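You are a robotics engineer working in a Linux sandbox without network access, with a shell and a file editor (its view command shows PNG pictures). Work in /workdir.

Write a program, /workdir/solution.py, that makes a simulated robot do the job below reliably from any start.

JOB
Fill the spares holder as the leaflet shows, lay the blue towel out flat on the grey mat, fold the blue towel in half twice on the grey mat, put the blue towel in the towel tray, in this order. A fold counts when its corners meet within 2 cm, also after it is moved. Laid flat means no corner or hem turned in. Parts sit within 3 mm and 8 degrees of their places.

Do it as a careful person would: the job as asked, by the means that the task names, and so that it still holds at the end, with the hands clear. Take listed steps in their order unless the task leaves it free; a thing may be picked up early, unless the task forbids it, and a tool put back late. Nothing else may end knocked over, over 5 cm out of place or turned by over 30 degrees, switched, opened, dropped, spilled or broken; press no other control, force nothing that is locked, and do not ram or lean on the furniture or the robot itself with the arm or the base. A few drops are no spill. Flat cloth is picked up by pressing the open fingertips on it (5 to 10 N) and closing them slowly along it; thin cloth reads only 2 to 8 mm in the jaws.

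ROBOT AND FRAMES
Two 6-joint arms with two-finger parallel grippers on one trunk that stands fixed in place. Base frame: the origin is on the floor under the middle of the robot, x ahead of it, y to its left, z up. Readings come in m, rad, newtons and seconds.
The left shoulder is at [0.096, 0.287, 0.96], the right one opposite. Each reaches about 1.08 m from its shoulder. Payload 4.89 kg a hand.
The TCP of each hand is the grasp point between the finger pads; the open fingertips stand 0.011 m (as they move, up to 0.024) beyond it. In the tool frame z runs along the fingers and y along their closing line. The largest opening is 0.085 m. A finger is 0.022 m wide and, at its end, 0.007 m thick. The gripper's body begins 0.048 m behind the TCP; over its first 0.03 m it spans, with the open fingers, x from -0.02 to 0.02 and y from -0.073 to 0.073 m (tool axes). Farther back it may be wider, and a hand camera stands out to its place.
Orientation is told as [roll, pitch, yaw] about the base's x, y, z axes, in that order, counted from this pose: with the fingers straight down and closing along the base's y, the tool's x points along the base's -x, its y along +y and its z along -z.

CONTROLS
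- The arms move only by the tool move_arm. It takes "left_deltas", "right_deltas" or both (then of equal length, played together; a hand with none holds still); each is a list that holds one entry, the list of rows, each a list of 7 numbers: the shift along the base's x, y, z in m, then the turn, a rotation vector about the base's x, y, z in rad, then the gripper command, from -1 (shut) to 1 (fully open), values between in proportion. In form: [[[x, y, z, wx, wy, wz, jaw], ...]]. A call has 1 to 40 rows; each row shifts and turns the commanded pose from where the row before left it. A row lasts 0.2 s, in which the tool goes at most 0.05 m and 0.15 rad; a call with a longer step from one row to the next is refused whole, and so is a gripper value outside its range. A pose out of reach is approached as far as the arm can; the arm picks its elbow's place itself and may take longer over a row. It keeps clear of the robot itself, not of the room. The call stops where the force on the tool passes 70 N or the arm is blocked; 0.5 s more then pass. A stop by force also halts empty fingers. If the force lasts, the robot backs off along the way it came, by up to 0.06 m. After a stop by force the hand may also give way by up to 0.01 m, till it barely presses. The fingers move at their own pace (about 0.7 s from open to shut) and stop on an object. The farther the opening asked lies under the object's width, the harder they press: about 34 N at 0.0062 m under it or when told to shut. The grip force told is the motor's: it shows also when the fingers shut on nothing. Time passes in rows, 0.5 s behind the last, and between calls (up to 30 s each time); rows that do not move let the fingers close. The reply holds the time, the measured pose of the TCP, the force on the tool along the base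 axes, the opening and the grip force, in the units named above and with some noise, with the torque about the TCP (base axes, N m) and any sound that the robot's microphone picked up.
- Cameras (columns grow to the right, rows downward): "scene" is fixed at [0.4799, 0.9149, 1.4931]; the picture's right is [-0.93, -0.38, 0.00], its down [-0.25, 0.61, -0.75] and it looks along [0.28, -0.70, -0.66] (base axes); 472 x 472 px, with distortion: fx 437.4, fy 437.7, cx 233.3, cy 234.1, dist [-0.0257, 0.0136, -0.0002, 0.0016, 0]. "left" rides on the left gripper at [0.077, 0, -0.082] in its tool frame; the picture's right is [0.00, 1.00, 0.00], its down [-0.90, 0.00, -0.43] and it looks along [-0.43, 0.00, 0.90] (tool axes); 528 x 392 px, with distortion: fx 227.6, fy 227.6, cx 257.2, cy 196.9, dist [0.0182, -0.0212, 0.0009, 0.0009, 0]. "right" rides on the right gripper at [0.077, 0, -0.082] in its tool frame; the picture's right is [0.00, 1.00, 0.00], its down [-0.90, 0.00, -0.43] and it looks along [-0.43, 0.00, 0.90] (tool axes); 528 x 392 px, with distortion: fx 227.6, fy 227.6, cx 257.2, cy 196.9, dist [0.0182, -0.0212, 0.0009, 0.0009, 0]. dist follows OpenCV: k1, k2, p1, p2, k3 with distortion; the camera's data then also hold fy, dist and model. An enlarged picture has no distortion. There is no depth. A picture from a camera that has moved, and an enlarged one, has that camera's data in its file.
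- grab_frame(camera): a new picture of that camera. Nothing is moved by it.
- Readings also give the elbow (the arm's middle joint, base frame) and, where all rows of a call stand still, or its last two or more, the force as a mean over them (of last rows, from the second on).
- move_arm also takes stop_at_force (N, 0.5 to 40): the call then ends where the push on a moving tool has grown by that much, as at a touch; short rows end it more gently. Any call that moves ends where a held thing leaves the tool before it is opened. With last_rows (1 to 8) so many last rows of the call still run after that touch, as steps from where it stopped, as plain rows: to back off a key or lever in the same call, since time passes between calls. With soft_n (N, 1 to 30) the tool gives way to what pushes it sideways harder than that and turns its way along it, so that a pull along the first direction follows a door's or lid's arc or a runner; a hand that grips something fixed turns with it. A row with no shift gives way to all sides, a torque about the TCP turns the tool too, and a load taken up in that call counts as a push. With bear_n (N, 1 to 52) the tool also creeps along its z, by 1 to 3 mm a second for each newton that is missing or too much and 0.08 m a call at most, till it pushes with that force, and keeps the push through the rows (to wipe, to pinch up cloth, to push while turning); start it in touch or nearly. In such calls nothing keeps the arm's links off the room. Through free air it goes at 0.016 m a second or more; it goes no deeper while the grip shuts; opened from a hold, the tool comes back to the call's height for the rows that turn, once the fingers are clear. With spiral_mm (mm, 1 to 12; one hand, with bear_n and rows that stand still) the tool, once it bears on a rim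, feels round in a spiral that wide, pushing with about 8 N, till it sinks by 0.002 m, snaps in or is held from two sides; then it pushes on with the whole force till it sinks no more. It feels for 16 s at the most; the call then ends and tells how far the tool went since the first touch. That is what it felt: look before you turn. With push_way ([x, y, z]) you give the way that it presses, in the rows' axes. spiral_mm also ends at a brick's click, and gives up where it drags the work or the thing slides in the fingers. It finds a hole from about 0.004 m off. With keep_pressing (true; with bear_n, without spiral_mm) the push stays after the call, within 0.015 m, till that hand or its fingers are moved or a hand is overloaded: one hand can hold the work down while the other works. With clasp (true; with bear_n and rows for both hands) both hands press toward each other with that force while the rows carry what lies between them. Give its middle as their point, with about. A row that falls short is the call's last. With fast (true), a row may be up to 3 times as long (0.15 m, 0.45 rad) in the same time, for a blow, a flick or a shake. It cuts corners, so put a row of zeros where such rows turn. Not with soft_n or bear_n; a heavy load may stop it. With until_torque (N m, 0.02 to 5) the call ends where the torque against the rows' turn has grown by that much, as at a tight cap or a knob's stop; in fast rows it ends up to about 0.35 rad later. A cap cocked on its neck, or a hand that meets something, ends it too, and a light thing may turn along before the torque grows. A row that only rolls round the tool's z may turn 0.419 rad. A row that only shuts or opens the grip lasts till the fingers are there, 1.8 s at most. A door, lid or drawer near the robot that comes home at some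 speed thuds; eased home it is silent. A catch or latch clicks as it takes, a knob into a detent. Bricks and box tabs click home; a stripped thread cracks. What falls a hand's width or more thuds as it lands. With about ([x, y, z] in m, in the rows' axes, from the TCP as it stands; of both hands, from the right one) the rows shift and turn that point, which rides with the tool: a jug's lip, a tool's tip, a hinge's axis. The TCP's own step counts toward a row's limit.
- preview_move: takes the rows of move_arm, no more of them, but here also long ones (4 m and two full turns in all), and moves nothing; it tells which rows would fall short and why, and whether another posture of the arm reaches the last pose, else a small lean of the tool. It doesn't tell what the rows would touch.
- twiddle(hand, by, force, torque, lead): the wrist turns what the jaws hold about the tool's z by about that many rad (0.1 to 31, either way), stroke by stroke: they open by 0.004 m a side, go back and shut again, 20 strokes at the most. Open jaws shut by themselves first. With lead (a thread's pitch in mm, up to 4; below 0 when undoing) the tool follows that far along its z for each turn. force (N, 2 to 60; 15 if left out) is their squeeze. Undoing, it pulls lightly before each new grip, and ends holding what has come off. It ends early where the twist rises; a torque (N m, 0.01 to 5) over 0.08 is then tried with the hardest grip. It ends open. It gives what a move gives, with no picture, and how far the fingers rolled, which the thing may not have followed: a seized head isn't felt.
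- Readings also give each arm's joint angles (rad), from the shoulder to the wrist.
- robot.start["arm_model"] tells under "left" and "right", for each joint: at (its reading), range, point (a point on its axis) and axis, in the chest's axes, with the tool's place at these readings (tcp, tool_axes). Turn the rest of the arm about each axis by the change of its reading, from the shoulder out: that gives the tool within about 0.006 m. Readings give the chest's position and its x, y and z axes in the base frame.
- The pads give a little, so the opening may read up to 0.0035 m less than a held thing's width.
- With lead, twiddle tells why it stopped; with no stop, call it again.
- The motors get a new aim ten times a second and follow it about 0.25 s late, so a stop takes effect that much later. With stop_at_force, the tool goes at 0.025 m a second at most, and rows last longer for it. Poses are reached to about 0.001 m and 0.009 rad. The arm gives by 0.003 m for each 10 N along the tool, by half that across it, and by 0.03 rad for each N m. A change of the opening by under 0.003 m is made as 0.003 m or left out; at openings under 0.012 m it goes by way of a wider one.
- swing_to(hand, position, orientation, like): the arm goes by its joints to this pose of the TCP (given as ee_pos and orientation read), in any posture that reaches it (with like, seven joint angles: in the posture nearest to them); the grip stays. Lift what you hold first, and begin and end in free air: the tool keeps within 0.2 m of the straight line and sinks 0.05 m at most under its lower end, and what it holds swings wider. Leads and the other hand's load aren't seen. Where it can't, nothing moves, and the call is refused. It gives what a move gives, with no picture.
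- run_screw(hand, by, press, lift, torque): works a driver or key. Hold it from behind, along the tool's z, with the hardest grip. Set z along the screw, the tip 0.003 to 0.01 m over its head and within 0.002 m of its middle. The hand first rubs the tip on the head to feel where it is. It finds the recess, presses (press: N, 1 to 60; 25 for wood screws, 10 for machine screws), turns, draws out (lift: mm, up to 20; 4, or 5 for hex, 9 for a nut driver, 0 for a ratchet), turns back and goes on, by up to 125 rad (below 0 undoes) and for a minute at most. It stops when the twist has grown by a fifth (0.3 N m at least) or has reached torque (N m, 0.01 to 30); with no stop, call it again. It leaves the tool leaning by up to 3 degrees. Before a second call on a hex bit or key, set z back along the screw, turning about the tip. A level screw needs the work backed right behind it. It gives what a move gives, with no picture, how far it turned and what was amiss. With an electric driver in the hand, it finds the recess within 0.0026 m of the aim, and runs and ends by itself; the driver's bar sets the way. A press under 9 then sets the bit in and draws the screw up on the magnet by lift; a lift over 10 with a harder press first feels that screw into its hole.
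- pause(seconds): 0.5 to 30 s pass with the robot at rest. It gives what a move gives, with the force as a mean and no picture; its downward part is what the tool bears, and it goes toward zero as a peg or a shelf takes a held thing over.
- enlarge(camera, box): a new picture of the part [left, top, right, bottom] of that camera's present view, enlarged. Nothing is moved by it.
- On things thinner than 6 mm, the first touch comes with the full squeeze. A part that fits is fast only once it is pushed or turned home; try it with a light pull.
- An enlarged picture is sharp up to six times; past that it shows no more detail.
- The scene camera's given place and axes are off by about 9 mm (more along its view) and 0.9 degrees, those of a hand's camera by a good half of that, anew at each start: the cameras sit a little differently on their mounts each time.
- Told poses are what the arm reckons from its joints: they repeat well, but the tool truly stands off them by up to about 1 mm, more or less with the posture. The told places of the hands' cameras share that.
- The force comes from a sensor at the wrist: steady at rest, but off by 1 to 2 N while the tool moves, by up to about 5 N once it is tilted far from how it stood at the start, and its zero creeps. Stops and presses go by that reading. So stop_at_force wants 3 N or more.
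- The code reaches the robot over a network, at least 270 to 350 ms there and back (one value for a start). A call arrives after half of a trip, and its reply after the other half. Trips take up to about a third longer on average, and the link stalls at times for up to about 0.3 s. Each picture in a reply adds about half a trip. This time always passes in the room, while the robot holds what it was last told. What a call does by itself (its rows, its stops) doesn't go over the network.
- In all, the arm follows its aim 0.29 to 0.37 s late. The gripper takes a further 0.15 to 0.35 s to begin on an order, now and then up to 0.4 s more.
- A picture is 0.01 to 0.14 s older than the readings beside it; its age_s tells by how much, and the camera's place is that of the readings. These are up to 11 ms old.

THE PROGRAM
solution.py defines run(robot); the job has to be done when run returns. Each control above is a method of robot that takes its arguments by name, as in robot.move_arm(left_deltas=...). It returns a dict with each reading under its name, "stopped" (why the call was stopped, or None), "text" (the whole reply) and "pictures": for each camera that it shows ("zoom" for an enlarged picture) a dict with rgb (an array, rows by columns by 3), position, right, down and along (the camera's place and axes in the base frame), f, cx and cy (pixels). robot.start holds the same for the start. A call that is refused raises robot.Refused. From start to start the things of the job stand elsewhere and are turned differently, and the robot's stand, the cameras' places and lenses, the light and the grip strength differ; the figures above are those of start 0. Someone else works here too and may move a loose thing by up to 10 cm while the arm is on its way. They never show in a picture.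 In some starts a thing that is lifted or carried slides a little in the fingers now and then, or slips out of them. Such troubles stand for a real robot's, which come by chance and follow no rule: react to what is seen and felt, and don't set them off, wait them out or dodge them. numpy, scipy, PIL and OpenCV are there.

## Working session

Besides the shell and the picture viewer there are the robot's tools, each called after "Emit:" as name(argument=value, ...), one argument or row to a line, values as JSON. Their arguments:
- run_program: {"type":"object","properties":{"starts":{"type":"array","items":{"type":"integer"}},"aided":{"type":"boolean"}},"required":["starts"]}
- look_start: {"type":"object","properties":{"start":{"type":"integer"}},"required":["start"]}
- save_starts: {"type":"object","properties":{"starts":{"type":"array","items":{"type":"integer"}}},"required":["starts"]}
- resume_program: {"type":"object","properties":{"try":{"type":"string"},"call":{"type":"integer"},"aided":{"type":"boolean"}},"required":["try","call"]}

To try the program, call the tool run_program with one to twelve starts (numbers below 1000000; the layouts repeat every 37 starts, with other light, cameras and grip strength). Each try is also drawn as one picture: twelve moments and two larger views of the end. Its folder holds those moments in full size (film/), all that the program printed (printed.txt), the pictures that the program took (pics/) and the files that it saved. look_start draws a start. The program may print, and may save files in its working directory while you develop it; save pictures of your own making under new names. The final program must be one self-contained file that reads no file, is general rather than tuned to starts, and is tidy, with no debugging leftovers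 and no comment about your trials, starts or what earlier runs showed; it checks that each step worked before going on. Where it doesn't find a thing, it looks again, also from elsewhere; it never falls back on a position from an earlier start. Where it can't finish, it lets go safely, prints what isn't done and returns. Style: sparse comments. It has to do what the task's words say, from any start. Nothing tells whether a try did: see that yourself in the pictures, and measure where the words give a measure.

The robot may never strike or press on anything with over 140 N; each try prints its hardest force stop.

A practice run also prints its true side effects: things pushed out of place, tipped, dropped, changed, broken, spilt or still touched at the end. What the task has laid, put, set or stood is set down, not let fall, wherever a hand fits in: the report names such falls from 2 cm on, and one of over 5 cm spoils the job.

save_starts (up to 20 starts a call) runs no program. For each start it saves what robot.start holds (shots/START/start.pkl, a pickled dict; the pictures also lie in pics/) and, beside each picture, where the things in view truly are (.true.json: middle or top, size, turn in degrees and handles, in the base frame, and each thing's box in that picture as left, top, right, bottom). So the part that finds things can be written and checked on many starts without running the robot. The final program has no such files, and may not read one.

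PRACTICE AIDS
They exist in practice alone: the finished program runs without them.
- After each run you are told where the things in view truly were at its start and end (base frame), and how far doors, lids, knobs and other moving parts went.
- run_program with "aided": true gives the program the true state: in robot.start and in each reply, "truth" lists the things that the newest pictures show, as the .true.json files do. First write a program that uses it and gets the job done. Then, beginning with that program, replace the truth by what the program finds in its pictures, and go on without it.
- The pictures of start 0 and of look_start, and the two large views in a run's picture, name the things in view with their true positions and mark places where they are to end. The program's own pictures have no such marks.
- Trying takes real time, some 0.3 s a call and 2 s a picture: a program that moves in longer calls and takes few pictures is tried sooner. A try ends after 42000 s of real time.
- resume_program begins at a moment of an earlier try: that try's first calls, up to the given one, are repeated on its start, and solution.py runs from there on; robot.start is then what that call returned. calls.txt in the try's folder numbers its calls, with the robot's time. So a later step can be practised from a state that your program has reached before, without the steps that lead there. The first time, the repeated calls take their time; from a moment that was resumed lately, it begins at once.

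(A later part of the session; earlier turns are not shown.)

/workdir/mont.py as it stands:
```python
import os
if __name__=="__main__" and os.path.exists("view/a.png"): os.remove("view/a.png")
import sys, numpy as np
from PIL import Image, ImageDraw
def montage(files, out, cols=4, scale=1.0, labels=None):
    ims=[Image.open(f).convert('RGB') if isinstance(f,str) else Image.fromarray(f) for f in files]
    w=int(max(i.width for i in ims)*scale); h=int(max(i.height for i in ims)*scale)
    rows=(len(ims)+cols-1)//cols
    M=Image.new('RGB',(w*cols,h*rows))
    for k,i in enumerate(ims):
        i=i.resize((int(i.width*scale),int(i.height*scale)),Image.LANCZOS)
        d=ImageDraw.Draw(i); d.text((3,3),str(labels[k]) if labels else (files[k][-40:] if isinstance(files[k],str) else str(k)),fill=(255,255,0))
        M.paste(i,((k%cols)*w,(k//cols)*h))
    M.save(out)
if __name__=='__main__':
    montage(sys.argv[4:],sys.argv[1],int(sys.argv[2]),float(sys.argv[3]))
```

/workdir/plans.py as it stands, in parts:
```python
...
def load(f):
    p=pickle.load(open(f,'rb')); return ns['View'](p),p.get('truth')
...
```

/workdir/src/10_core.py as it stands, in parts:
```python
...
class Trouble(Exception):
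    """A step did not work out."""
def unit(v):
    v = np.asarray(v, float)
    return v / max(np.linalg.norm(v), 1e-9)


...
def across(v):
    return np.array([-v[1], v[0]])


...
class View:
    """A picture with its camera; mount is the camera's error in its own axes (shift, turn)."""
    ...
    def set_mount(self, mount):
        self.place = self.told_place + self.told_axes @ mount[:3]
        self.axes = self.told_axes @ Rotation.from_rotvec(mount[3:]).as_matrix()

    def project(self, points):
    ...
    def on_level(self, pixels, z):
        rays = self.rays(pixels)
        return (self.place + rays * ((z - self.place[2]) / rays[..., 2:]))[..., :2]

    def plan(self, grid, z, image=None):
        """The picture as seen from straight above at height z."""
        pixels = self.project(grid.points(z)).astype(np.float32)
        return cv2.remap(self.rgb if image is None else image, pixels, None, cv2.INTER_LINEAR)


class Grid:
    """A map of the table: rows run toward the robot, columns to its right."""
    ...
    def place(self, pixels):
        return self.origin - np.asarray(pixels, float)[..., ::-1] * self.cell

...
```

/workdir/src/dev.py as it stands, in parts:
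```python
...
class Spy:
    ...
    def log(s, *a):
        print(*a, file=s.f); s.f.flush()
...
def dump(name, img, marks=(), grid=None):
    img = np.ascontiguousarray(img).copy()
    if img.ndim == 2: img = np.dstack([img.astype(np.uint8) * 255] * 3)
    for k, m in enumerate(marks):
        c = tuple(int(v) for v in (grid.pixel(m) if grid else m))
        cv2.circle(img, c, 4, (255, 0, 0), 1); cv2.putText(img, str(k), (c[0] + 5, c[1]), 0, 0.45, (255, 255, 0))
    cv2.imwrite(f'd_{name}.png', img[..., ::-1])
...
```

```bash
cd /workdir && cat src/dev.py && cat exp/e13.py && cat exp/lib2.py && cat plans.py
```

```text
import time, pickle, json
class Spy:
    def __init__(s, robot):
        s._r = robot; s.start = robot.start; s.Refused = robot.Refused; s.n = 0; s.t0 = time.time()
        s.f = open('log.txt', 'w'); s.truth = robot.start.get('truth', [])
    def log(s, *a):
        print(*a, file=s.f); s.f.flush()
    def thing(s, name):
        for t in s.truth:
            if t['name'] == name: return t
    def __getattr__(s, name):
        fn = getattr(s._r, name)
        def call(**kw):
            s.n += 1
            try: r = fn(**kw)
            except s.Refused as e:
                s.log(s.n, name, 'REFUSED', e); raise
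            s.truth = r.get('truth', s.truth)
            msg = f"{s.n} {name} wall {time.time()-s.t0:.0f}"
            if 't' in r:
                msg += f" t {r['t']}"
                for h in ('left', 'right'):
                    if h + '_deltas' in kw or name == 'pause':
                        msg += f" | {h[0]} {r[h+'_ee_pos']} F {r[h+'_ft_force']} w {r[h+'_gripper_width']}"
                msg += ' ' + str({k: v for k, v in kw.items() if 'deltas' not in k} or '')
                extra = [l for l in r['text'].split('\n') if not l.startswith(('t:', 'left_', 'right_', 'chest', 'left joints', 'right joints'))]
                if r['stopped']: msg += ' STOP ' + r['stopped'][:200]
                elif extra: msg += ' TEXT ' + ' / '.join(extra)[:200]
            t = s.thing('blue towel')
            if t and 'truth' in r and r.get('pictures'): msg += f" towel {t['own_corners']} open {t['lies_open']} top {t['top_z']}"
            s.log(msg)
            for cam, p in r.get('pictures', {}).items():
                pickle.dump(dict(p, truth=r.get('truth')), open(f'p{s.n:03d}_{kw.get("camera")}_{cam}.pkl', 'wb'))
            return r
        return call
def dump(name, img, marks=(), grid=None):
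    img = np.ascontiguousarray(img).copy()
    if img.ndim == 2: img = np.dstack([img.astype(np.uint8) * 255] * 3)
    for k, m in enumerate(marks):
        c = tuple(int(v) for v in (grid.pixel(m) if grid else m))
        cv2.circle(img, c, 4, (255, 0, 0), 1); cv2.putText(img, str(k), (c[0] + 5, c[1]), 0, 0.45, (255, 255, 0))
    cv2.imwrite(f'd_{name}.png', img[..., ::-1])
def dev_note(self, kind, *a):
    r = self.arms.robot
    t = r.thing('blue towel')
    if kind == 'survey':
        s = a[0]; q = s.quad(); img = s.image.copy()
        cv2.polylines(img, [np.int32([s.grid.pixel(h[0]) for h in s.hems()])], True, (0, 255, 0), 1)
        for c, w in s.corners(): cv2.line(img, tuple(np.int32(s.grid.pixel(c))), tuple(np.int32(s.grid.pixel(c + 0.03 * w))), (255, 255, 255), 1)
        c0 = int(np.clip(s.grid.pixel(s.middle)[0] - 270, 0, img.shape[1] - 540))
        for k, m in enumerate(t['own_corners'] if t else []):
            c = tuple(np.int32(s.grid.pixel(m))); cv2.circle(img, c, 4, (255, 0, 0), 1); cv2.putText(img, str(k), (c[0] + 5, c[1]), 0, 0.5, (255, 255, 0))
        dump(f'{r.n:03d}', img[:, c0:c0 + 540])
        r.log(f'# survey {r.n} share {s.share:.3f} truth {t and t["lies_open"]} sides', np.round(np.linalg.norm(q - np.roll(q, 1, 0), axis=1), 3), 'diag', np.round(np.linalg.norm(q[:2] - q[2:], axis=1), 3), 'flat', s.is_flat())
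    else:
        r.log('#', kind, r.n, *[np.round(v, 4) if isinstance(v, (float, np.ndarray)) else v for v in a])
def setup(robot, mat):
    spy = Spy(robot); st = dict(robot.start)
    if 'chest position' not in st or 'left_gripper_width' not in st:
        st.update(robot.pause(seconds=0.5))
    st.setdefault('arm_model', {'left': {'point': [[0.06, 0.42, 0]]}, 'right': {'point': [[0.06, -0.42, 0]]}})
    spy.start = st
    return TowelWork(Arms(spy), 0.74, mat)
def true_corners(w): return np.array(w.arms.robot.thing('blue towel')['own_corners'])[:, :2]
def zoom(A, cam, point, half):
    h = cam; p = A.measured(h); R = axes_of(p)
    ax = R @ np.array([[0, 1, 0], [-0.903, 0, -0.43], [-0.43, 0, 0.903]]).T
    l = (np.asarray(point) - (p[:3] + R @ [0.077, 0, -0.082])) @ ax
    u = l[:2] / l[2] * 227.6 + [262, 196]
    a, b = np.clip(u[0] - half, 0, 527 - 2 * half), np.clip(u[1] - half * .75, 0, 391 - 1.5 * half)
    return A.look(cam, [a, b, a + 2 * half, b + 1.5 * half])
TowelWork.note = dev_note
def dev_snap(self, p):
    c = true_corners(self); k = np.argmin(np.linalg.norm(c - p, axis=1))
    return c[k] if distance(c[k], p) < 0.014 else p
TowelWork.snap = dev_snap
def run(robot):
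    robot = Spy(robot); A = Arms(robot)
    A.move({'left': pose((0.66, 0.2), 1.08, 0, (0.15, 0)), 'right': pose((0.66, -0.2), 1.08, 0, (0.15, 0)), 'left_width': 0.085, 'right_width': 0.085})
    A.look('left'); A.look('right')
    mat = np.array(robot.thing('grey mat')['top'][:2])
    w = TowelWork(A, 0.74, mat)
    for yaw, z, lean, dx, dy in ((1.4, 0.95, 0.0, -0.08, 0), (0.0, 0.88, 0.4, -0.02, 0), (-1.4, 0.95, 0.0, -0.08, 0), (-2.8, 0.90, 0.0, -0.04, 0)):
        A.move({h: pose(mat + [dx, SIDE[h] * 0.19], z, SIDE[h] * yaw, (lean, 0)) for h in HANDS})
        A.look('left'); A.look('right')
    A.move({'left': pose(mat + [-0.10, 0.38], 1.0, 0, (0.3, 0)), 'right': w.aside('right')}); A.look('left')
    A.look('left', [82, 0, 442, 270])
    A.move({'left': pose(mat + [0.07, 0.33], 0.88, 0, (0.4, 0))}); A.look('left')
    A.look('left', [112, 20, 412, 245])
    A.move({'left': pose(mat + [-0.15, 0.38], 0.92, 0, (0.1, 0))}); A.look('left')
    try: w.lay_flat(4); print('flat')
    except Trouble as e: print(e); w.survey('right', -0.1)
V = lambda *a: np.array(a, float)
def shifted(p, xy, dz=0): return p + np.r_[xy, dz, 0, 0, 0]
def scoop(w, grips, depth=0.025, layers=1, force=6, anchor=1.0, gap=0.013, lift=0.02, tilt0=None):
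    A = w.arms; width = depth + gap; spots = {}
    for h, (edge, into) in grips.items():
        yaw = wrap(bearing(into) + np.pi / 2, np.pi)
        p = w.touching(h, edge + into * (depth - width / 2), yaw, width)
        tilt = 0.002 * layers / width if tilt0 is None else tilt0
        p[4:] += into * tilt; p[:2] -= into * tilt * 0.022; p[2] += 0.001 * (layers - 2)
        spots[h] = p
    A.move({**{h: A.within_reach(h, raised(p, 0.05), spare=0.01) for h, p in spots.items()}, **{h + '_width': width for h in spots}}, {h: raised(p, 0.002) for h, p in spots.items()})
    A.move({**{h: A.aim[h] for h in spots}, 'rows': 5}, bear_n=force)
    q = {h: shifted(A.aim[h], grips[h][1] * anchor * (width - 0.013) / 2) for h in spots}
    e = {h: shifted(q[h], grips[h][1] * anchor * 0.005) for h in spots}
    A.move({**q, **{h + '_width': 0.013 for h in spots}, 'gently': True, 'rows': 4}, {**e, **{h + '_width': 0 for h in spots}}, bear_n=force)
    A.move({**{h: raised(A.aim[h], lift) for h in spots}, 'step': 0.01})
    A.robot.log('# scoop', A.robot.n, [(h, A.width(h), round(float(np.hypot(*p[4:])), 2)) for h, p in spots.items()], 'depth', depth, 'layers', layers)
def wipe(w, outs, dist=0.035, height=0.006):
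    A = w.arms
    A.move({h + '_width': 0.016 for h in outs}, {**{h: shifted(A.aim[h], o * dist) for h, o in outs.items()}, 'step': 0.012}, {h: shifted(A.aim[h], o * (dist + 0.01), 0.06) for h, o in outs.items()})
def peek(w, hands=HANDS):
    for h in hands: zoom(w.arms, h, w.arms.aim[h][:3] + [0, 0, -0.025], 130)
def fold1(w, far, near, g=0.025):
    A = w.arms
    d = {h: unit(unit(near[h] - far[h]) + unit(far[OTHER[h]] - far[h])) for h in HANDS}
    e = {h: unit(unit(far[h] - near[h]) + unit(near[OTHER[h]] - near[h])) for h in HANDS}
    A.move({h: w.reach(h, far[h] - [0.06, 0], 0.9, -SIDE[h] * 0.78) for h in HANDS})
    scoop(w, {h: (far[h], d[h]) for h in HANDS}, g)
    peek(w)
    a = {h: A.aim[h].copy() for h in HANDS}
    b = {h: pose(near[h] + e[h] * g, w.mat_z + 0.024 + 0.008, a[h][3] - SIDE[h] * np.pi / 2) for h in HANDS}
    legs = []
    for f, z in ((0.15, 0.045), (0.35, 0.085), (0.55, 0.09), (0.8, 0.035), (0.92, 0.008), (1, 0)):
        leg = {'step': 0.025}
        for h in HANDS:
            p = a[h] + f * (b[h] - a[h]); p[2] = b[h][2] + z; p[4:] = 0
            leg[h] = A.within_reach(h, p)
        legs.append(leg)
    A.move(*legs)
    peek(w)
    wipe(w, {h: -e[h] for h in HANDS})
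def leaned(p, lean, width=0):
    q = p.copy(); q[4:] = lean
    q[:3] += (axes_of(p)[:, 2] - axes_of(q)[:, 2]) * tip_length(width)
    return q
def tips_at(w, h, xy, z, yaw, lean=(0, 0)):
    A = w.arms; way = A.outward(h, xy)
    for extra in np.arange(0, 1.1, 0.02):
        p = pose(xy, z, yaw, np.asarray(lean) + way * extra)
        p[:3] -= axes_of(p)[:, 2] * 0.024
        if A.spare_reach(h, p) > 0.022: return p
    raise Trouble('reach')
def lowest(p, width):
    R = axes_of(p)
    return abs(R[2, 0]) * 0.011 + abs(R[2, 1]) * (width / 2 + 0.007)
def smooth_out(w, tips, outs, depth, z):
    A = w.arms
    def at(h, d, dz):
        p = tips_at(w, h, tips[h] + outs[h] * d, z + dz, A.aim[h][3], A.aim[h][4:])
        return raised(p, lowest(p, 0.016))
    A.move({**{h + '_width': 0.016 for h in outs}}, {**{h: at(h, depth + 0.004, 0.005) for h in outs}, 'step': 0.012}, {**{h: at(h, depth + 0.004, -0.002) for h in outs}, 'rows': 2})
    A.move({h: at(h, depth + 0.004, 0.05) for h in outs})
def fold2(w, far, near, far_to, near_to, g=0.028, m=0.018):
    A = w.arms
    u = unit(far_to + near_to - far - near); s = unit(far - near); t = unit(far_to - near_to)
    A.move({'right': w.aside('right')})
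    scoop(w, {'left': (near + m * s, across(s))}, g, 2, gap=0.016, lift=0.012)
    lean = {'left': V(0.55, -0.2), 'right': V(0, 0.1)}
    A.move({'left': leaned(A.aim['left'], lean['left'])})
    A.move({'right': w.reach('right', far + [0, -0.1], 0.87, 0)})
    scoop(w, {'right': (far - m * s, across(s))}, g, 2, gap=0.016, lift=0.012)
    peek(w)
    a = {h: A.aim[h][:3] + axes_of(A.aim[h])[:, 2] * 0.024 for h in HANDS}
    b = {'left': near_to + m * t - across(t) * g, 'right': far_to - m * t - across(t) * g}
    turn = wrap(bearing(t) - bearing(s))
    legs = []
    for f, z in ((0.15, 0.045), (0.35, 0.095), (0.55, 0.10), (0.8, 0.04), (0.92, 0.01), (1, 0)):
        leg = {'step': 0.025}
        for h in HANDS:
            leg[h] = tips_at(w, h, a[h][:2] + f * (b[h] - a[h][:2]), w.mat_z + 0.016 + z, A.aim[h][3] + f * turn, lean[h])
        legs.append(leg)
    A.move(*legs[:3]); A.look('scene'); A.move(*legs[3:])
    peek(w)
    smooth_out(w, b, {h: across(t) for h in HANDS}, g, w.mat_z + 0.008)
def to_tray(w, corner, into, goal, g=0.04):
    A = w.arms
    A.move({'left': w.aside('left')})
    scoop(w, {'right': (corner, into)}, g, 4, gap=0.016, lift=0.015)
    peek(w, ['right'])
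    a = corner + into * g; b = goal + into * g; yaw = A.aim['right'][3]
    L = distance(a, b); d = unit(b - a)
    legs = [{'right': tips_at(w, 'right', b - d * back, 0.74 + z, yaw), 'step': 0.025} for back, z in ((L - 0.08, 0.05), (0.26, 0.075), (0.12, 0.065), (0.03, 0.03), (0, 0.022))]
    A.move(*legs[:2], {'left': pose(w.mat + [-0.05, 0.05], 1.0, -0.8)}); A.look('left')
    A.move(*legs[2:]); A.look('left')
    smooth_out(w, {'right': b}, {'right': -into}, g - 0.008, 0.744 + 0.008)
import sys,glob,pickle,os,numpy as np,cv2
from mont import montage
ns={}; exec(open('src/10_core.py').read(),ns)
def load(f):
    p=pickle.load(open(f,'rb')); return ns['View'](p),p.get('truth')
def plan(f,half=0.215):
    v,t=load(f)
    if 'zoom' in f: return np.ascontiguousarray(v.rgb[::-1,::-1])
    tw=[x for x in t or [] if x['name']=='blue towel']
    mid=tw[0]['centre'][:2] if tw else v.on_level(np.array([262.,150]),0.745)
    g=ns['Grid'](mid,np.array([half,half]),0.001); im=v.plan(g,0.746).copy()
    for k,m in enumerate(tw[0]['own_corners'] if tw else []):
        c=tuple(np.int32(g.pixel(m))); cv2.circle(im,c,3,(255,0,0),1); cv2.putText(im,str(k),(c[0]+5,c[1]+12*(k%2)),0,0.45,(255,255,0))
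    return im
if __name__=='__main__':
    if os.path.exists('view/a.png'): os.remove('view/a.png')
    fs=[f for r in sys.argv[3:] for f in sorted(glob.glob('runs/'+r+'*/p[0-9]*.pkl'))]
    montage([plan(f) for f in fs],'view/a.png',int(sys.argv[1]),float(sys.argv[2]),[f[5:].replace('start','').split('.')[0][:13] for f in fs])
```

```bash
cd /workdir && ls runs/017_start1/ | head -60 && cat mont.py && python3 - <<'E'
import pickle,glob,numpy as np
from mont import montage
fs=sorted(glob.glob('runs/017_start1/p0[012]*.pkl'))[:15]
ims=[np.ascontiguousarray(pickle.load(open(f,'rb'))['rgb'][::-1,::-1]) for f in fs]
print([ (f[-22:],i.shape) for f,i in zip(fs,ims)])
montage(ims,'view/a.png',4,0.75,[f[16:] for f in fs])
E
```

```text
calls.txt
d_025.png
d_033.png
d_050.png
d_063.png
film
film.png
log.txt
p002_left_left.pkl
p003_right_right.pkl
p005_left_left.pkl
p006_right_right.pkl
p008_left_left.pkl
p009_right_right.pkl
p011_left_left.pkl
p012_right_right.pkl
p014_left_left.pkl
p015_right_right.pkl
p017_left_left.pkl
p018_left_zoom.pkl
p020_left_left.pkl
p021_left_zoom.pkl
p023_left_left.pkl
p025_right_right.pkl
p033_left_left.pkl
p050_left_left.pkl
p063_right_right.pkl
pics
printed.txt
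solution.py
import os
if __name__=="__main__" and os.path.exists("view/a.png"): os.remove("view/a.png")
import sys, numpy as np
from PIL import Image, ImageDraw
def montage(files, out, cols=4, scale=1.0, labels=None):
    ims=[Image.open(f).convert('RGB') if isinstance(f,str) else Image.fromarray(f) for f in files]
    w=int(max(i.width for i in ims)*scale); h=int(max(i.height for i in ims)*scale)
    rows=(len(ims)+cols-1)//cols
    M=Image.new('RGB',(w*cols,h*rows))
    for k,i in enumerate(ims):
        i=i.resize((int(i.width*scale),int(i.height*scale)),Image.LANCZOS)
        d=ImageDraw.Draw(i); d.text((3,3),str(labels[k]) if labels else (files[k][-40:] if isinstance(files[k],str) else str(k)),fill=(255,255,0))
        M.paste(i,((k%cols)*w,(k//cols)*h))
    M.save(out)
if __name__=='__main__':
    montage(sys.argv[4:],sys.argv[1],int(sys.argv[2]),float(sys.argv[3]))
[('rt1/p002_left_left.pkl', (392, 528, 3)), ('1/p003_right_right.pkl', (392, 528, 3)), ('rt1/p005_left_left.pkl', (392, 528, 3)), ('1/p006_right_right.pkl', (392, 528, 3)), ('rt1/p008_left_left.pkl', (392, 528, 3)), ('1/p009_right_right.pkl', (392, 528, 3)), ('rt1/p011_left_left.pkl', (392, 528, 3)), ('1/p012_right_right.pkl', (392, 528, 3)), ('rt1/p014_left_left.pkl', (392, 528, 3)), ('1/p015_right_right.pkl', (392, 528, 3)), ('rt1/p017_left_left.pkl', (392, 528, 3)), ('rt1/p018_left_zoom.pkl', (393, 528, 3)), ('rt1/p020_left_left.pkl', (392, 528, 3)), ('rt1/p021_left_zoom.pkl', (393, 528, 3)), ('rt1/p023_left_left.pkl', (392, 528, 3))]
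```

View /workdir/view/a.png

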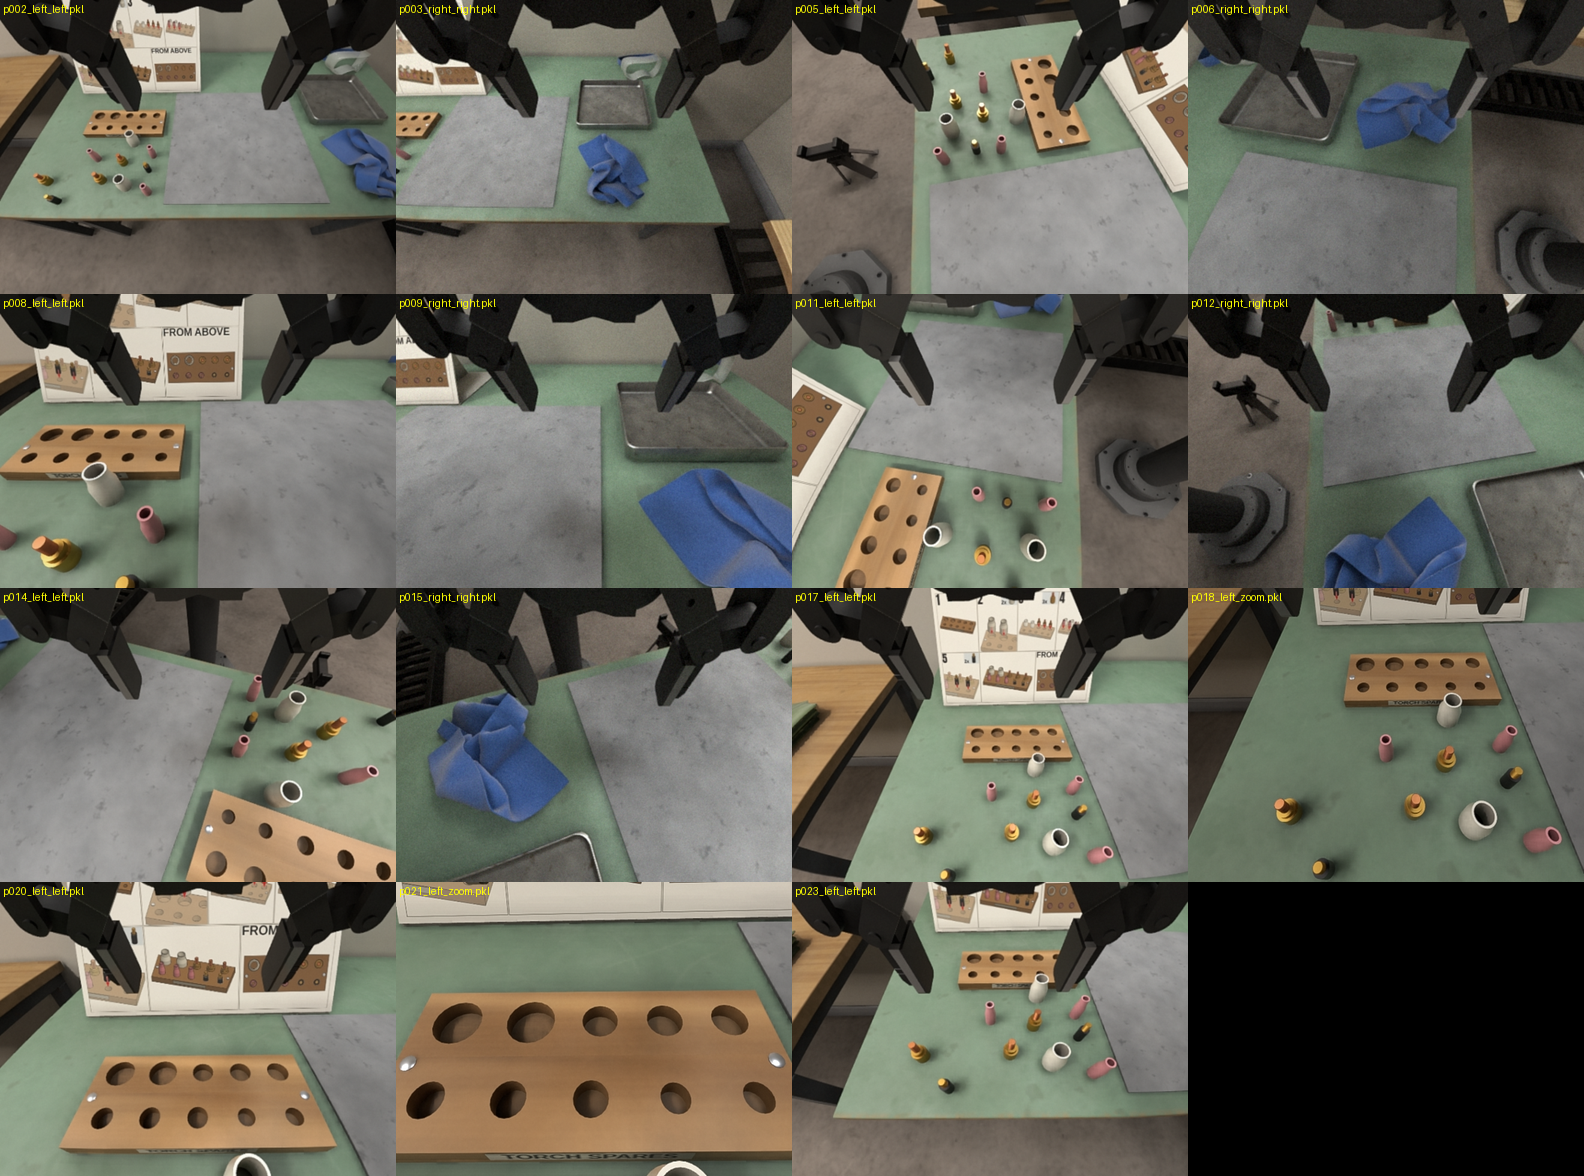

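```bash
cd /workdir && cat > src/20_sight.py <<'E'


MAT = 0.39
MAT_THICKNESS = 0.004
TRAY = np.array([0.226, 0.236])
TRAY_RIM = 0.03


def shares(rgb, blur=0.7):
    """Red, green and blue relative to their mean, and that mean."""
    f = cv2.GaussianBlur(rgb.astype(np.float32), (0, 0), blur)
    mean = f.mean(-1)
    return (f + 4) / (mean[..., None] + 4), mean


def greenness(rgb):
    share, _ = shares(rgb, 1.0)
    return share[..., 1] - np.maximum(share[..., 0], share[..., 2])


def clear_of_fingers(view, points):
    """Which points lie in the picture and aren't hidden by the open gripper."""
    local = (points - view.place) @ view.axes
    u, v = np.moveaxis(local[..., :2] / np.maximum(local[..., 2:], 1e-3), -1, 0)
    pixels = view.project(points)
    inside = np.all((pixels > 1) & (pixels < np.array(view.rgb.shape[1::-1]) - 2), -1)
    return inside & (local[..., 2] > 0.02) & ((v < 0.13) | (abs(u) < 0.24) & (v < 0.55))


def find_rectangle(views, grid, z, size, near=None):
    """Middle of the grey rectangle of this size that has the green table round it, and how well it fits."""
    total, seen = np.zeros(grid.shape), np.zeros(grid.shape)
    for view in views:
        clear = clear_of_fingers(view, grid.points(z))
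        total += clear * np.clip((greenness(view.plan(grid, z)) - 0.07) / 0.04, -1, 1)
        seen += clear
    green = total / np.maximum(seen, 1)

    def summed(margin):
        cells = np.round((size + 2 * margin) / grid.cell).astype(int) | 1
        return ndimage.uniform_filter(green, cells, mode="constant") * cells.prod(), cells.prod()

    (outer, n_outer), (edge, n_edge), (inner, n_inner) = summed(0.014), summed(0), summed(-0.014)
    score = ((outer - edge) / (n_outer - n_edge) - (edge - inner) / (n_edge - n_inner) - inner / n_inner) / 3
    best = np.unravel_index(np.argmax(score), score.shape)
    return grid.place(best[::-1]), score[best]


def speckle_matches(views, grid, z, search):
    """Pixels at which two views show the same patch of the mat."""
    half, plans = 24, []
    for view in views:
        grey = view.plan(grid, z).astype(np.float32).mean(-1)
        points = grid.points(z)
        clear = clear_of_fingers(view, points) & (np.linalg.norm(points - view.place, axis=-1) < 0.5)
        band = cv2.GaussianBlur(grey, (0, 0), 1.2) - cv2.GaussianBlur(grey, (0, 0), 5)
        plans.append((np.clip(band, -8, 8), ndimage.minimum_filter(clear, 2 * half + 9)))
    matches, reach = [], half + search
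    for row in range(reach, grid.shape[0] - reach, 36):
        for column in range(reach, grid.shape[1] - reach, 36):
            for i, j in itertools.combinations([k for k, plan in enumerate(plans) if plan[1][row, column]], 2):
                patch = plans[i][0][row - half:row + half + 1, column - half:column + half + 1]
                area = plans[j][0][row - reach:row + reach + 1, column - reach:column + reach + 1]
                score = cv2.matchTemplate(area, patch, cv2.TM_CCOEFF_NORMED)
                r, c = np.unravel_index(np.argmax(score), score.shape)
                if score[r, c] > 0.55 and 0 < min(r, c) and max(r, c) < 2 * search:
                    shift = np.array([c + peak_offset(score[r, c - 1:c + 2]), r + peak_offset(score[r - 1:r + 2, c])]) - search
                    ends = grid.place([(column, row), (column, row) + shift])
                    matches.append((i, j, *(views[k].project([*xy, z]) for k, xy in zip((i, j), ends))))
    return matches


def peak_offset(three):
    a, b, c = three
    return 0.5 * (a - c) / min(a - 2 * b + c, -1e-9)


def fit_mounts(shots, mat, z):
    """How each hand camera sits on its mount, from views of the mat's speckles at height z."""
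    views = [view for _, view in shots]
    grid = Grid(mat, MAT / 2 - 0.006, 0.001)
    spread = np.tile([0.005] * 3 + [0.01] * 3, 2)
    mounts = np.zeros(12)

    def mount(values):
        for hand, view in shots:
            view.set_mount(values[:6] if hand == "left" else values[6:])

    for search in (22, 4):
        matches = speckle_matches(views, grid, z, search)
        if len(matches) < 40:
            raise Trouble("too little of the mat was seen to set up the cameras")
        owners = np.array([m[:2] for m in matches])
        pixels = np.array([m[2:] for m in matches])

        def misfit(values):
            mount(values)
            places = np.zeros(pixels.shape)
            for k in np.unique(owners):
                places[owners == k] = views[k].on_level(pixels[owners == k], z)
            return np.r_[(places[:, 0] - places[:, 1]).ravel() / 0.0005, values / spread]

        fit = least_squares(misfit, mounts, x_scale=spread, loss="soft_l1" if search > 4 else "cauchy")
        mounts = fit.x
        mount(mounts)
    return {"left": mounts[:6], "right": mounts[6:]}, 0.0005 * np.median(abs(fit.fun)), len(matches)
E
sed -i '1i import itertools\n' src/10_core.py
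cat > off.py <<'E'
import pickle,glob,numpy as np,cv2,time,sys
from mont import montage
for f in ('10_core','20_sight')+tuple(getattr(sys,'extra',())): exec(open(f'src/{f}.py').read(),globals())
def load(f):
    p=pickle.load(open(f,'rb')); return View(p),p.get('truth')
def thing(t,n): return next((x for x in t if x['name']==n),None)
E
cat > t_cal.py <<'E'
from off import *
out={}
for s in (1,9,10,11,12,13,14,15):
    fs=sorted(glob.glob(f'runs/017_start{s}/p0[01]*.pkl'))[:10]
    shots=[(f.split('_')[-1][:-4],load(f)[0]) for f in fs]
    tr=load(fs[0])[1]
    t=time.time()
    mat,sc=find_rectangle([v for _,v in shots[:2]],Grid((0.85,0),np.array([0.4,0.5]),0.002),0.744,np.array([MAT,MAT]))
    m,res,n=fit_mounts(shots,mat,0.744)
    mat2,sc2=find_rectangle([v for _,v in shots[:2]],Grid((0.85,0),np.array([0.4,0.5]),0.002),0.744,np.array([MAT,MAT]))
    print(s,np.round((mat-thing(tr,'grey mat')['top'][:2])*1000),round(sc,2),np.round((mat2-thing(tr,'grey mat')['top'][:2])*1000),'res',round(res*1000,2),n,[np.round(v*1000,1).tolist() for v in m.values()],round(time.time()-t,1))
    out[s]=m
pickle.dump(out,open('view/mounts.pkl','wb'))
print([t for t in tr if 'cup' in t['name']][:1])
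E
python3 t_cal.py
```

```text
1 [ 5. -2.] 0.74 [-1. -0.] res 0.25 247 [[-0.2, -2.1, -3.2, 5.5, 5.6, 12.3], [-2.4, 0.7, -5.5, -5.6, 1.2, -2.3]] 1.2
9 [ 3. -2.] 0.76 [-1. -0.] res 0.14 342 [[1.2, -2.5, -3.2, 0.4, 11.0, 5.6], [-1.4, -3.1, -2.2, 4.4, -3.6, 5.3]] 1.2
10 [-1. -4.] 0.74 [-1. -2.] res 0.21 333 [[6.6, -0.1, -1.8, 3.3, 0.1, -6.0], [-3.6, -2.6, 3.9, -9.5, 4.3, -1.5]] 1.3
11 [-3.  4.] 0.85 [1. 0.] res 0.36 306 [[-2.5, -2.7, 1.4, -8.4, -1.9, -5.4], [-4.0, 1.5, -3.5, -2.0, -0.9, 0.6]] 1.3
12 [-3.  0.] 0.78 [-1. -2.] res 0.24 297 [[-2.7, 0.3, -9.0, 3.9, 4.7, 6.6], [2.7, -2.0, -1.0, -8.1, -2.7, 0.9]] 1.2
13 [-1.  6.] 0.72 [-3. -0.] res 0.23 259 [[-2.3, 3.0, -5.6, -7.9, -8.7, -0.2], [-4.7, -0.0, -2.1, 7.3, -1.8, 9.2]] 1.2
14 [-5. -0.] 0.81 [-1. -0.] res 0.24 315 [[0.8, 0.5, 5.6, -9.7, -2.3, -3.2], [-0.5, -3.1, -1.5, -3.9, -0.8, -2.2]] 1.3
15 [-1.  2.] 0.75 [-1. -0.] res 0.18 343 [[1.1, 4.8, -0.5, -1.6, 0.8, 5.7], [-3.3, -3.8, 1.6, -4.1, 0.5, -3.4]] 1.2
[{'name': 'wide torch cup', 'centre': [0.655, 0.475, 0.764], 'size': [0.03, 0.03, 0.048], 'yaw': 8.0, 'tilt': 0, 'foot_top_z': [0.74, 0.788]}]
```

```bash
cd /workdir && cat > t_hold.py <<'E'
from off import *
M=pickle.load(open('view/mounts.pkl','rb'))
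def wood(rgb):
    s,_=shares(rgb); return s[...,0]-s[...,2]
ims=[]
for s in (1,9,10,11,12,13,14,15):
    vs=[]
    for n in (5,18,21,23):
        v,tr=load(glob.glob(f'runs/017_start{s}/p{n:03d}*.pkl')[0]); v.set_mount(M[s]['left']); vs.append(v)
    mat=np.array(thing(tr,'grey mat')['top'][:2])
    g=Grid(mat+[0.08,0.33],np.array([0.09,0.15]),0.0005)
    best=[]
    for z in np.arange(0.75,0.772,0.0005):
        a,b=[v.plan(g,z) for v in (vs[1],vs[2])]
        m=ndimage.binary_erosion(ndimage.binary_fill_holes((wood(a)>0.45)&(wood(b)>0.45)),iterations=8)
        f=lambda i:(cv2.GaussianBlur(i.astype(np.float32).mean(-1),(0,0),1)-cv2.GaussianBlur(i.astype(np.float32).mean(-1),(0,0),4))[m]
        best.append((np.corrcoef(f(a),f(b))[0,1],z))
    z=max(best)[1]; print(s,max(best),mat)
    if s in (1,9,12): ims+= [vs[1].plan(g,z),vs[2].plan(g,z)]
montage(ims,'view/a.png',2,1.0)
E
python3 t_hold.py
```

```text
1 (np.float64(0.8483484775181457), np.float64(0.759499999999999)) [0.871 0.1  ]
9 (np.float64(0.8406438272006371), np.float64(0.7584999999999991)) [ 0.821 -0.05 ]
10 (np.float64(0.8477390261057831), np.float64(0.7584999999999991)) [0.821 0.   ]
11 (np.float64(0.7971233869708084), np.float64(0.7579999999999991)) [0.821 0.   ]
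12 (np.float64(0.7935699195543356), np.float64(0.758999999999999)) [ 0.871 -0.1  ]
13 (np.float64(0.7892981313471137), np.float64(0.758999999999999)) [ 0.871 -0.05 ]
14 (np.float64(0.7353281030767055), np.float64(0.758999999999999)) [ 0.821 -0.05 ]
15 (np.float64(0.8288394751348679), np.float64(0.7579999999999991)) [0.821 0.05 ]
```

View /workdir/view/a.png

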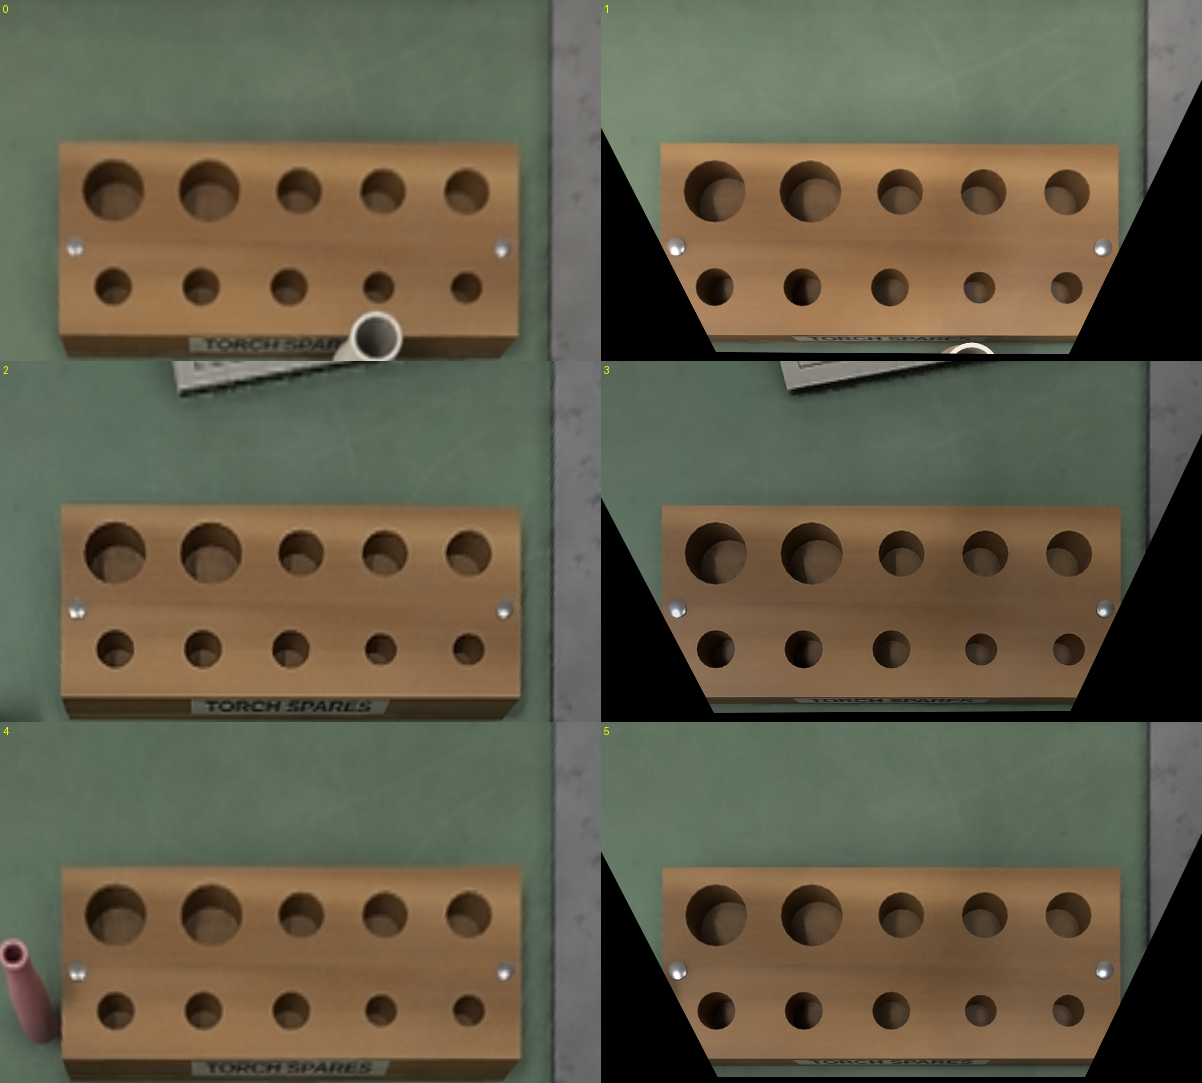

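```bash
cd /workdir && cat > t_hold2.py <<'E'
from off import *
M=pickle.load(open('view/mounts.pkl','rb'))
H=np.array([[.024,.088,.0155],[.024,.040,.0155],[.024,-.005,.0115],[.024,-.047,.0115],[.024,-.0885,.0115],[-.024,.088,.0095],[-.024,.044,.0095],[-.024,0,.0095],[-.024,-.045,.008],[-.024,-.0885,.008]])
def circle(v,c,r,z,rng=0.003):
    a=np.linspace(0,2*np.pi,72,endpoint=False); d=np.stack([np.cos(a),np.sin(a)],-1); t=np.arange(-rng,rng,0.0001)
    P=c+d[:,None]*(r+t)[None,:,None]; px=v.project(np.dstack([P,np.full(P.shape[:2],z)])).astype(np.float32)
    g=np.log(cv2.remap(v.rgb.astype(np.float32).mean(-1),px,None,cv2.INTER_CUBIC).clip(3)+20)
    e=ndimage.gaussian_filter1d(g,2,axis=1,order=1); k=e.argmax(1); Q=P[np.arange(72),k]
    f=least_squares(lambda x:(np.linalg.norm(Q-x[:2],axis=1)-x[2])/0.0002,[*c,r],loss='cauchy'); return f.x
R=[]
for s in (1,9,10,11,12,13,14,15):
    out=[]
    for n in (5,18,20,21):
        v,tr=load(glob.glob(f'runs/017_start{s}/p{n:03d}*.pkl')[0]); v.set_mount(M[s]['left'])
        mat=np.array(thing(tr,'grey mat')['top'][:2]); c=mat+[0.047,0.335]
        F=np.array([circle(v,circle(v,c+h[:2],h[2],0.7585)[:2],h[2],0.7585,0.0015) for h in H]); F[:,:2]-=mat
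        out.append(np.round(np.median(F[:,:2]-H[:,:2],0)*1000,2).tolist())
        if n==20: R.append(F-np.r_[F[:,:2].mean(0),0])
    print(s,mat,out)
print(np.round(np.median(R,0)*1000,2))
ims=[]
for s,n in ((1,8),(1,14),(9,8),(9,14),(10,8),(11,14),(13,8),(15,8)):
    v,tr=load(glob.glob(f'runs/017_start{s}/p{n:03d}*.pkl')[0]); v.set_mount(M[s]['left'])
    for t in tr:
        if 'foot_top_z' in t and t['size'][0]<0.04:
            c=np.array(t['centre'])
            if not clear_of_fingers(v,c+[0,0,0.03]) or not clear_of_fingers(v,c-[0,0,0.03]): continue
            d=c-v.place; ang=np.degrees(np.arctan2(np.hypot(*d[:2]),-d[2]))
            side=np.append(across(unit(d[:2])),0); u,w=np.meshgrid(np.arange(0.025,-0.025,-0.00025),np.arange(0.062,-0.018,-0.00025))
            P=np.r_[c[:2],0.74]+u[...,None]*side+w[...,None]*np.array([0,0,1.])
            im=cv2.remap(v.rgb,v.project(P).astype(np.float32),None,cv2.INTER_CUBIC)
            for k in range(0,60,10): cv2.line(im,(0,248-4*k),(10,248-4*k),(255,0,0))
            cv2.line(im,(100,0),(100,320),(0,255,255))
            ims.append((t['name'],-ang/np.linalg.norm(d)**.5,im,f'{t["name"][:8]} {ang:.0f} {np.linalg.norm(d):.2f}'))
sel=[]
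for nme in sorted({i[0] for i in ims}): sel+=sorted([i for i in ims if i[0]==nme],key=lambda i:i[1])[:3]
print({i[0] for i in ims})
montage([i[2] for i in sel],'view/a.png',6,1.0,[i[3] for i in sel])
E
python3 t_hold2.py
```

```text
1 [0.871 0.1  ] [[50.25, 334.51], [50.9, 335.33], [50.62, 335.52], [50.67, 335.5]]
9 [ 0.821 -0.05 ] [[49.75, 334.05], [49.91, 334.55], [49.62, 334.65], [49.99, 334.84]]
10 [0.821 0.   ] [[49.89, 333.02], [50.89, 334.09], [50.58, 333.99], [49.85, 334.47]]
11 [0.821 0.   ] [[49.27, 335.16], [50.0, 335.64], [49.96, 334.75], [50.28, 335.13]]
12 [ 0.871 -0.1  ] [[49.35, 333.68], [49.97, 334.3], [49.69, 334.72], [49.97, 334.91]]
13 [ 0.871 -0.05 ] [[49.65, 334.55], [49.76, 334.81], [49.48, 334.77], [49.77, 335.07]]
14 [ 0.821 -0.05 ] [[49.01, 334.76], [49.5, 334.26], [48.7, 333.45], [49.0, 333.79]]
15 [0.821 0.05 ] [[49.0, 334.39], [50.04, 335.3], [49.92, 334.48], [50.16, 334.83]]
[[ 23.87  89.21  15.06]
 [ 23.89  41.25  15.07]
 [ 23.85  -3.62  11.1 ]
 [ 23.82 -45.29  11.16]
 [ 23.91 -87.16  11.15]
 [-23.8   89.29   9.13]
 [-23.79  45.33   9.13]
 [-23.83   1.48   9.22]
 [-23.87 -43.28   7.75]
 [-23.81 -87.15   7.77]]
{'small torch cup', 'gas lens', 'wide torch cup', 'torch back cap'}
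```

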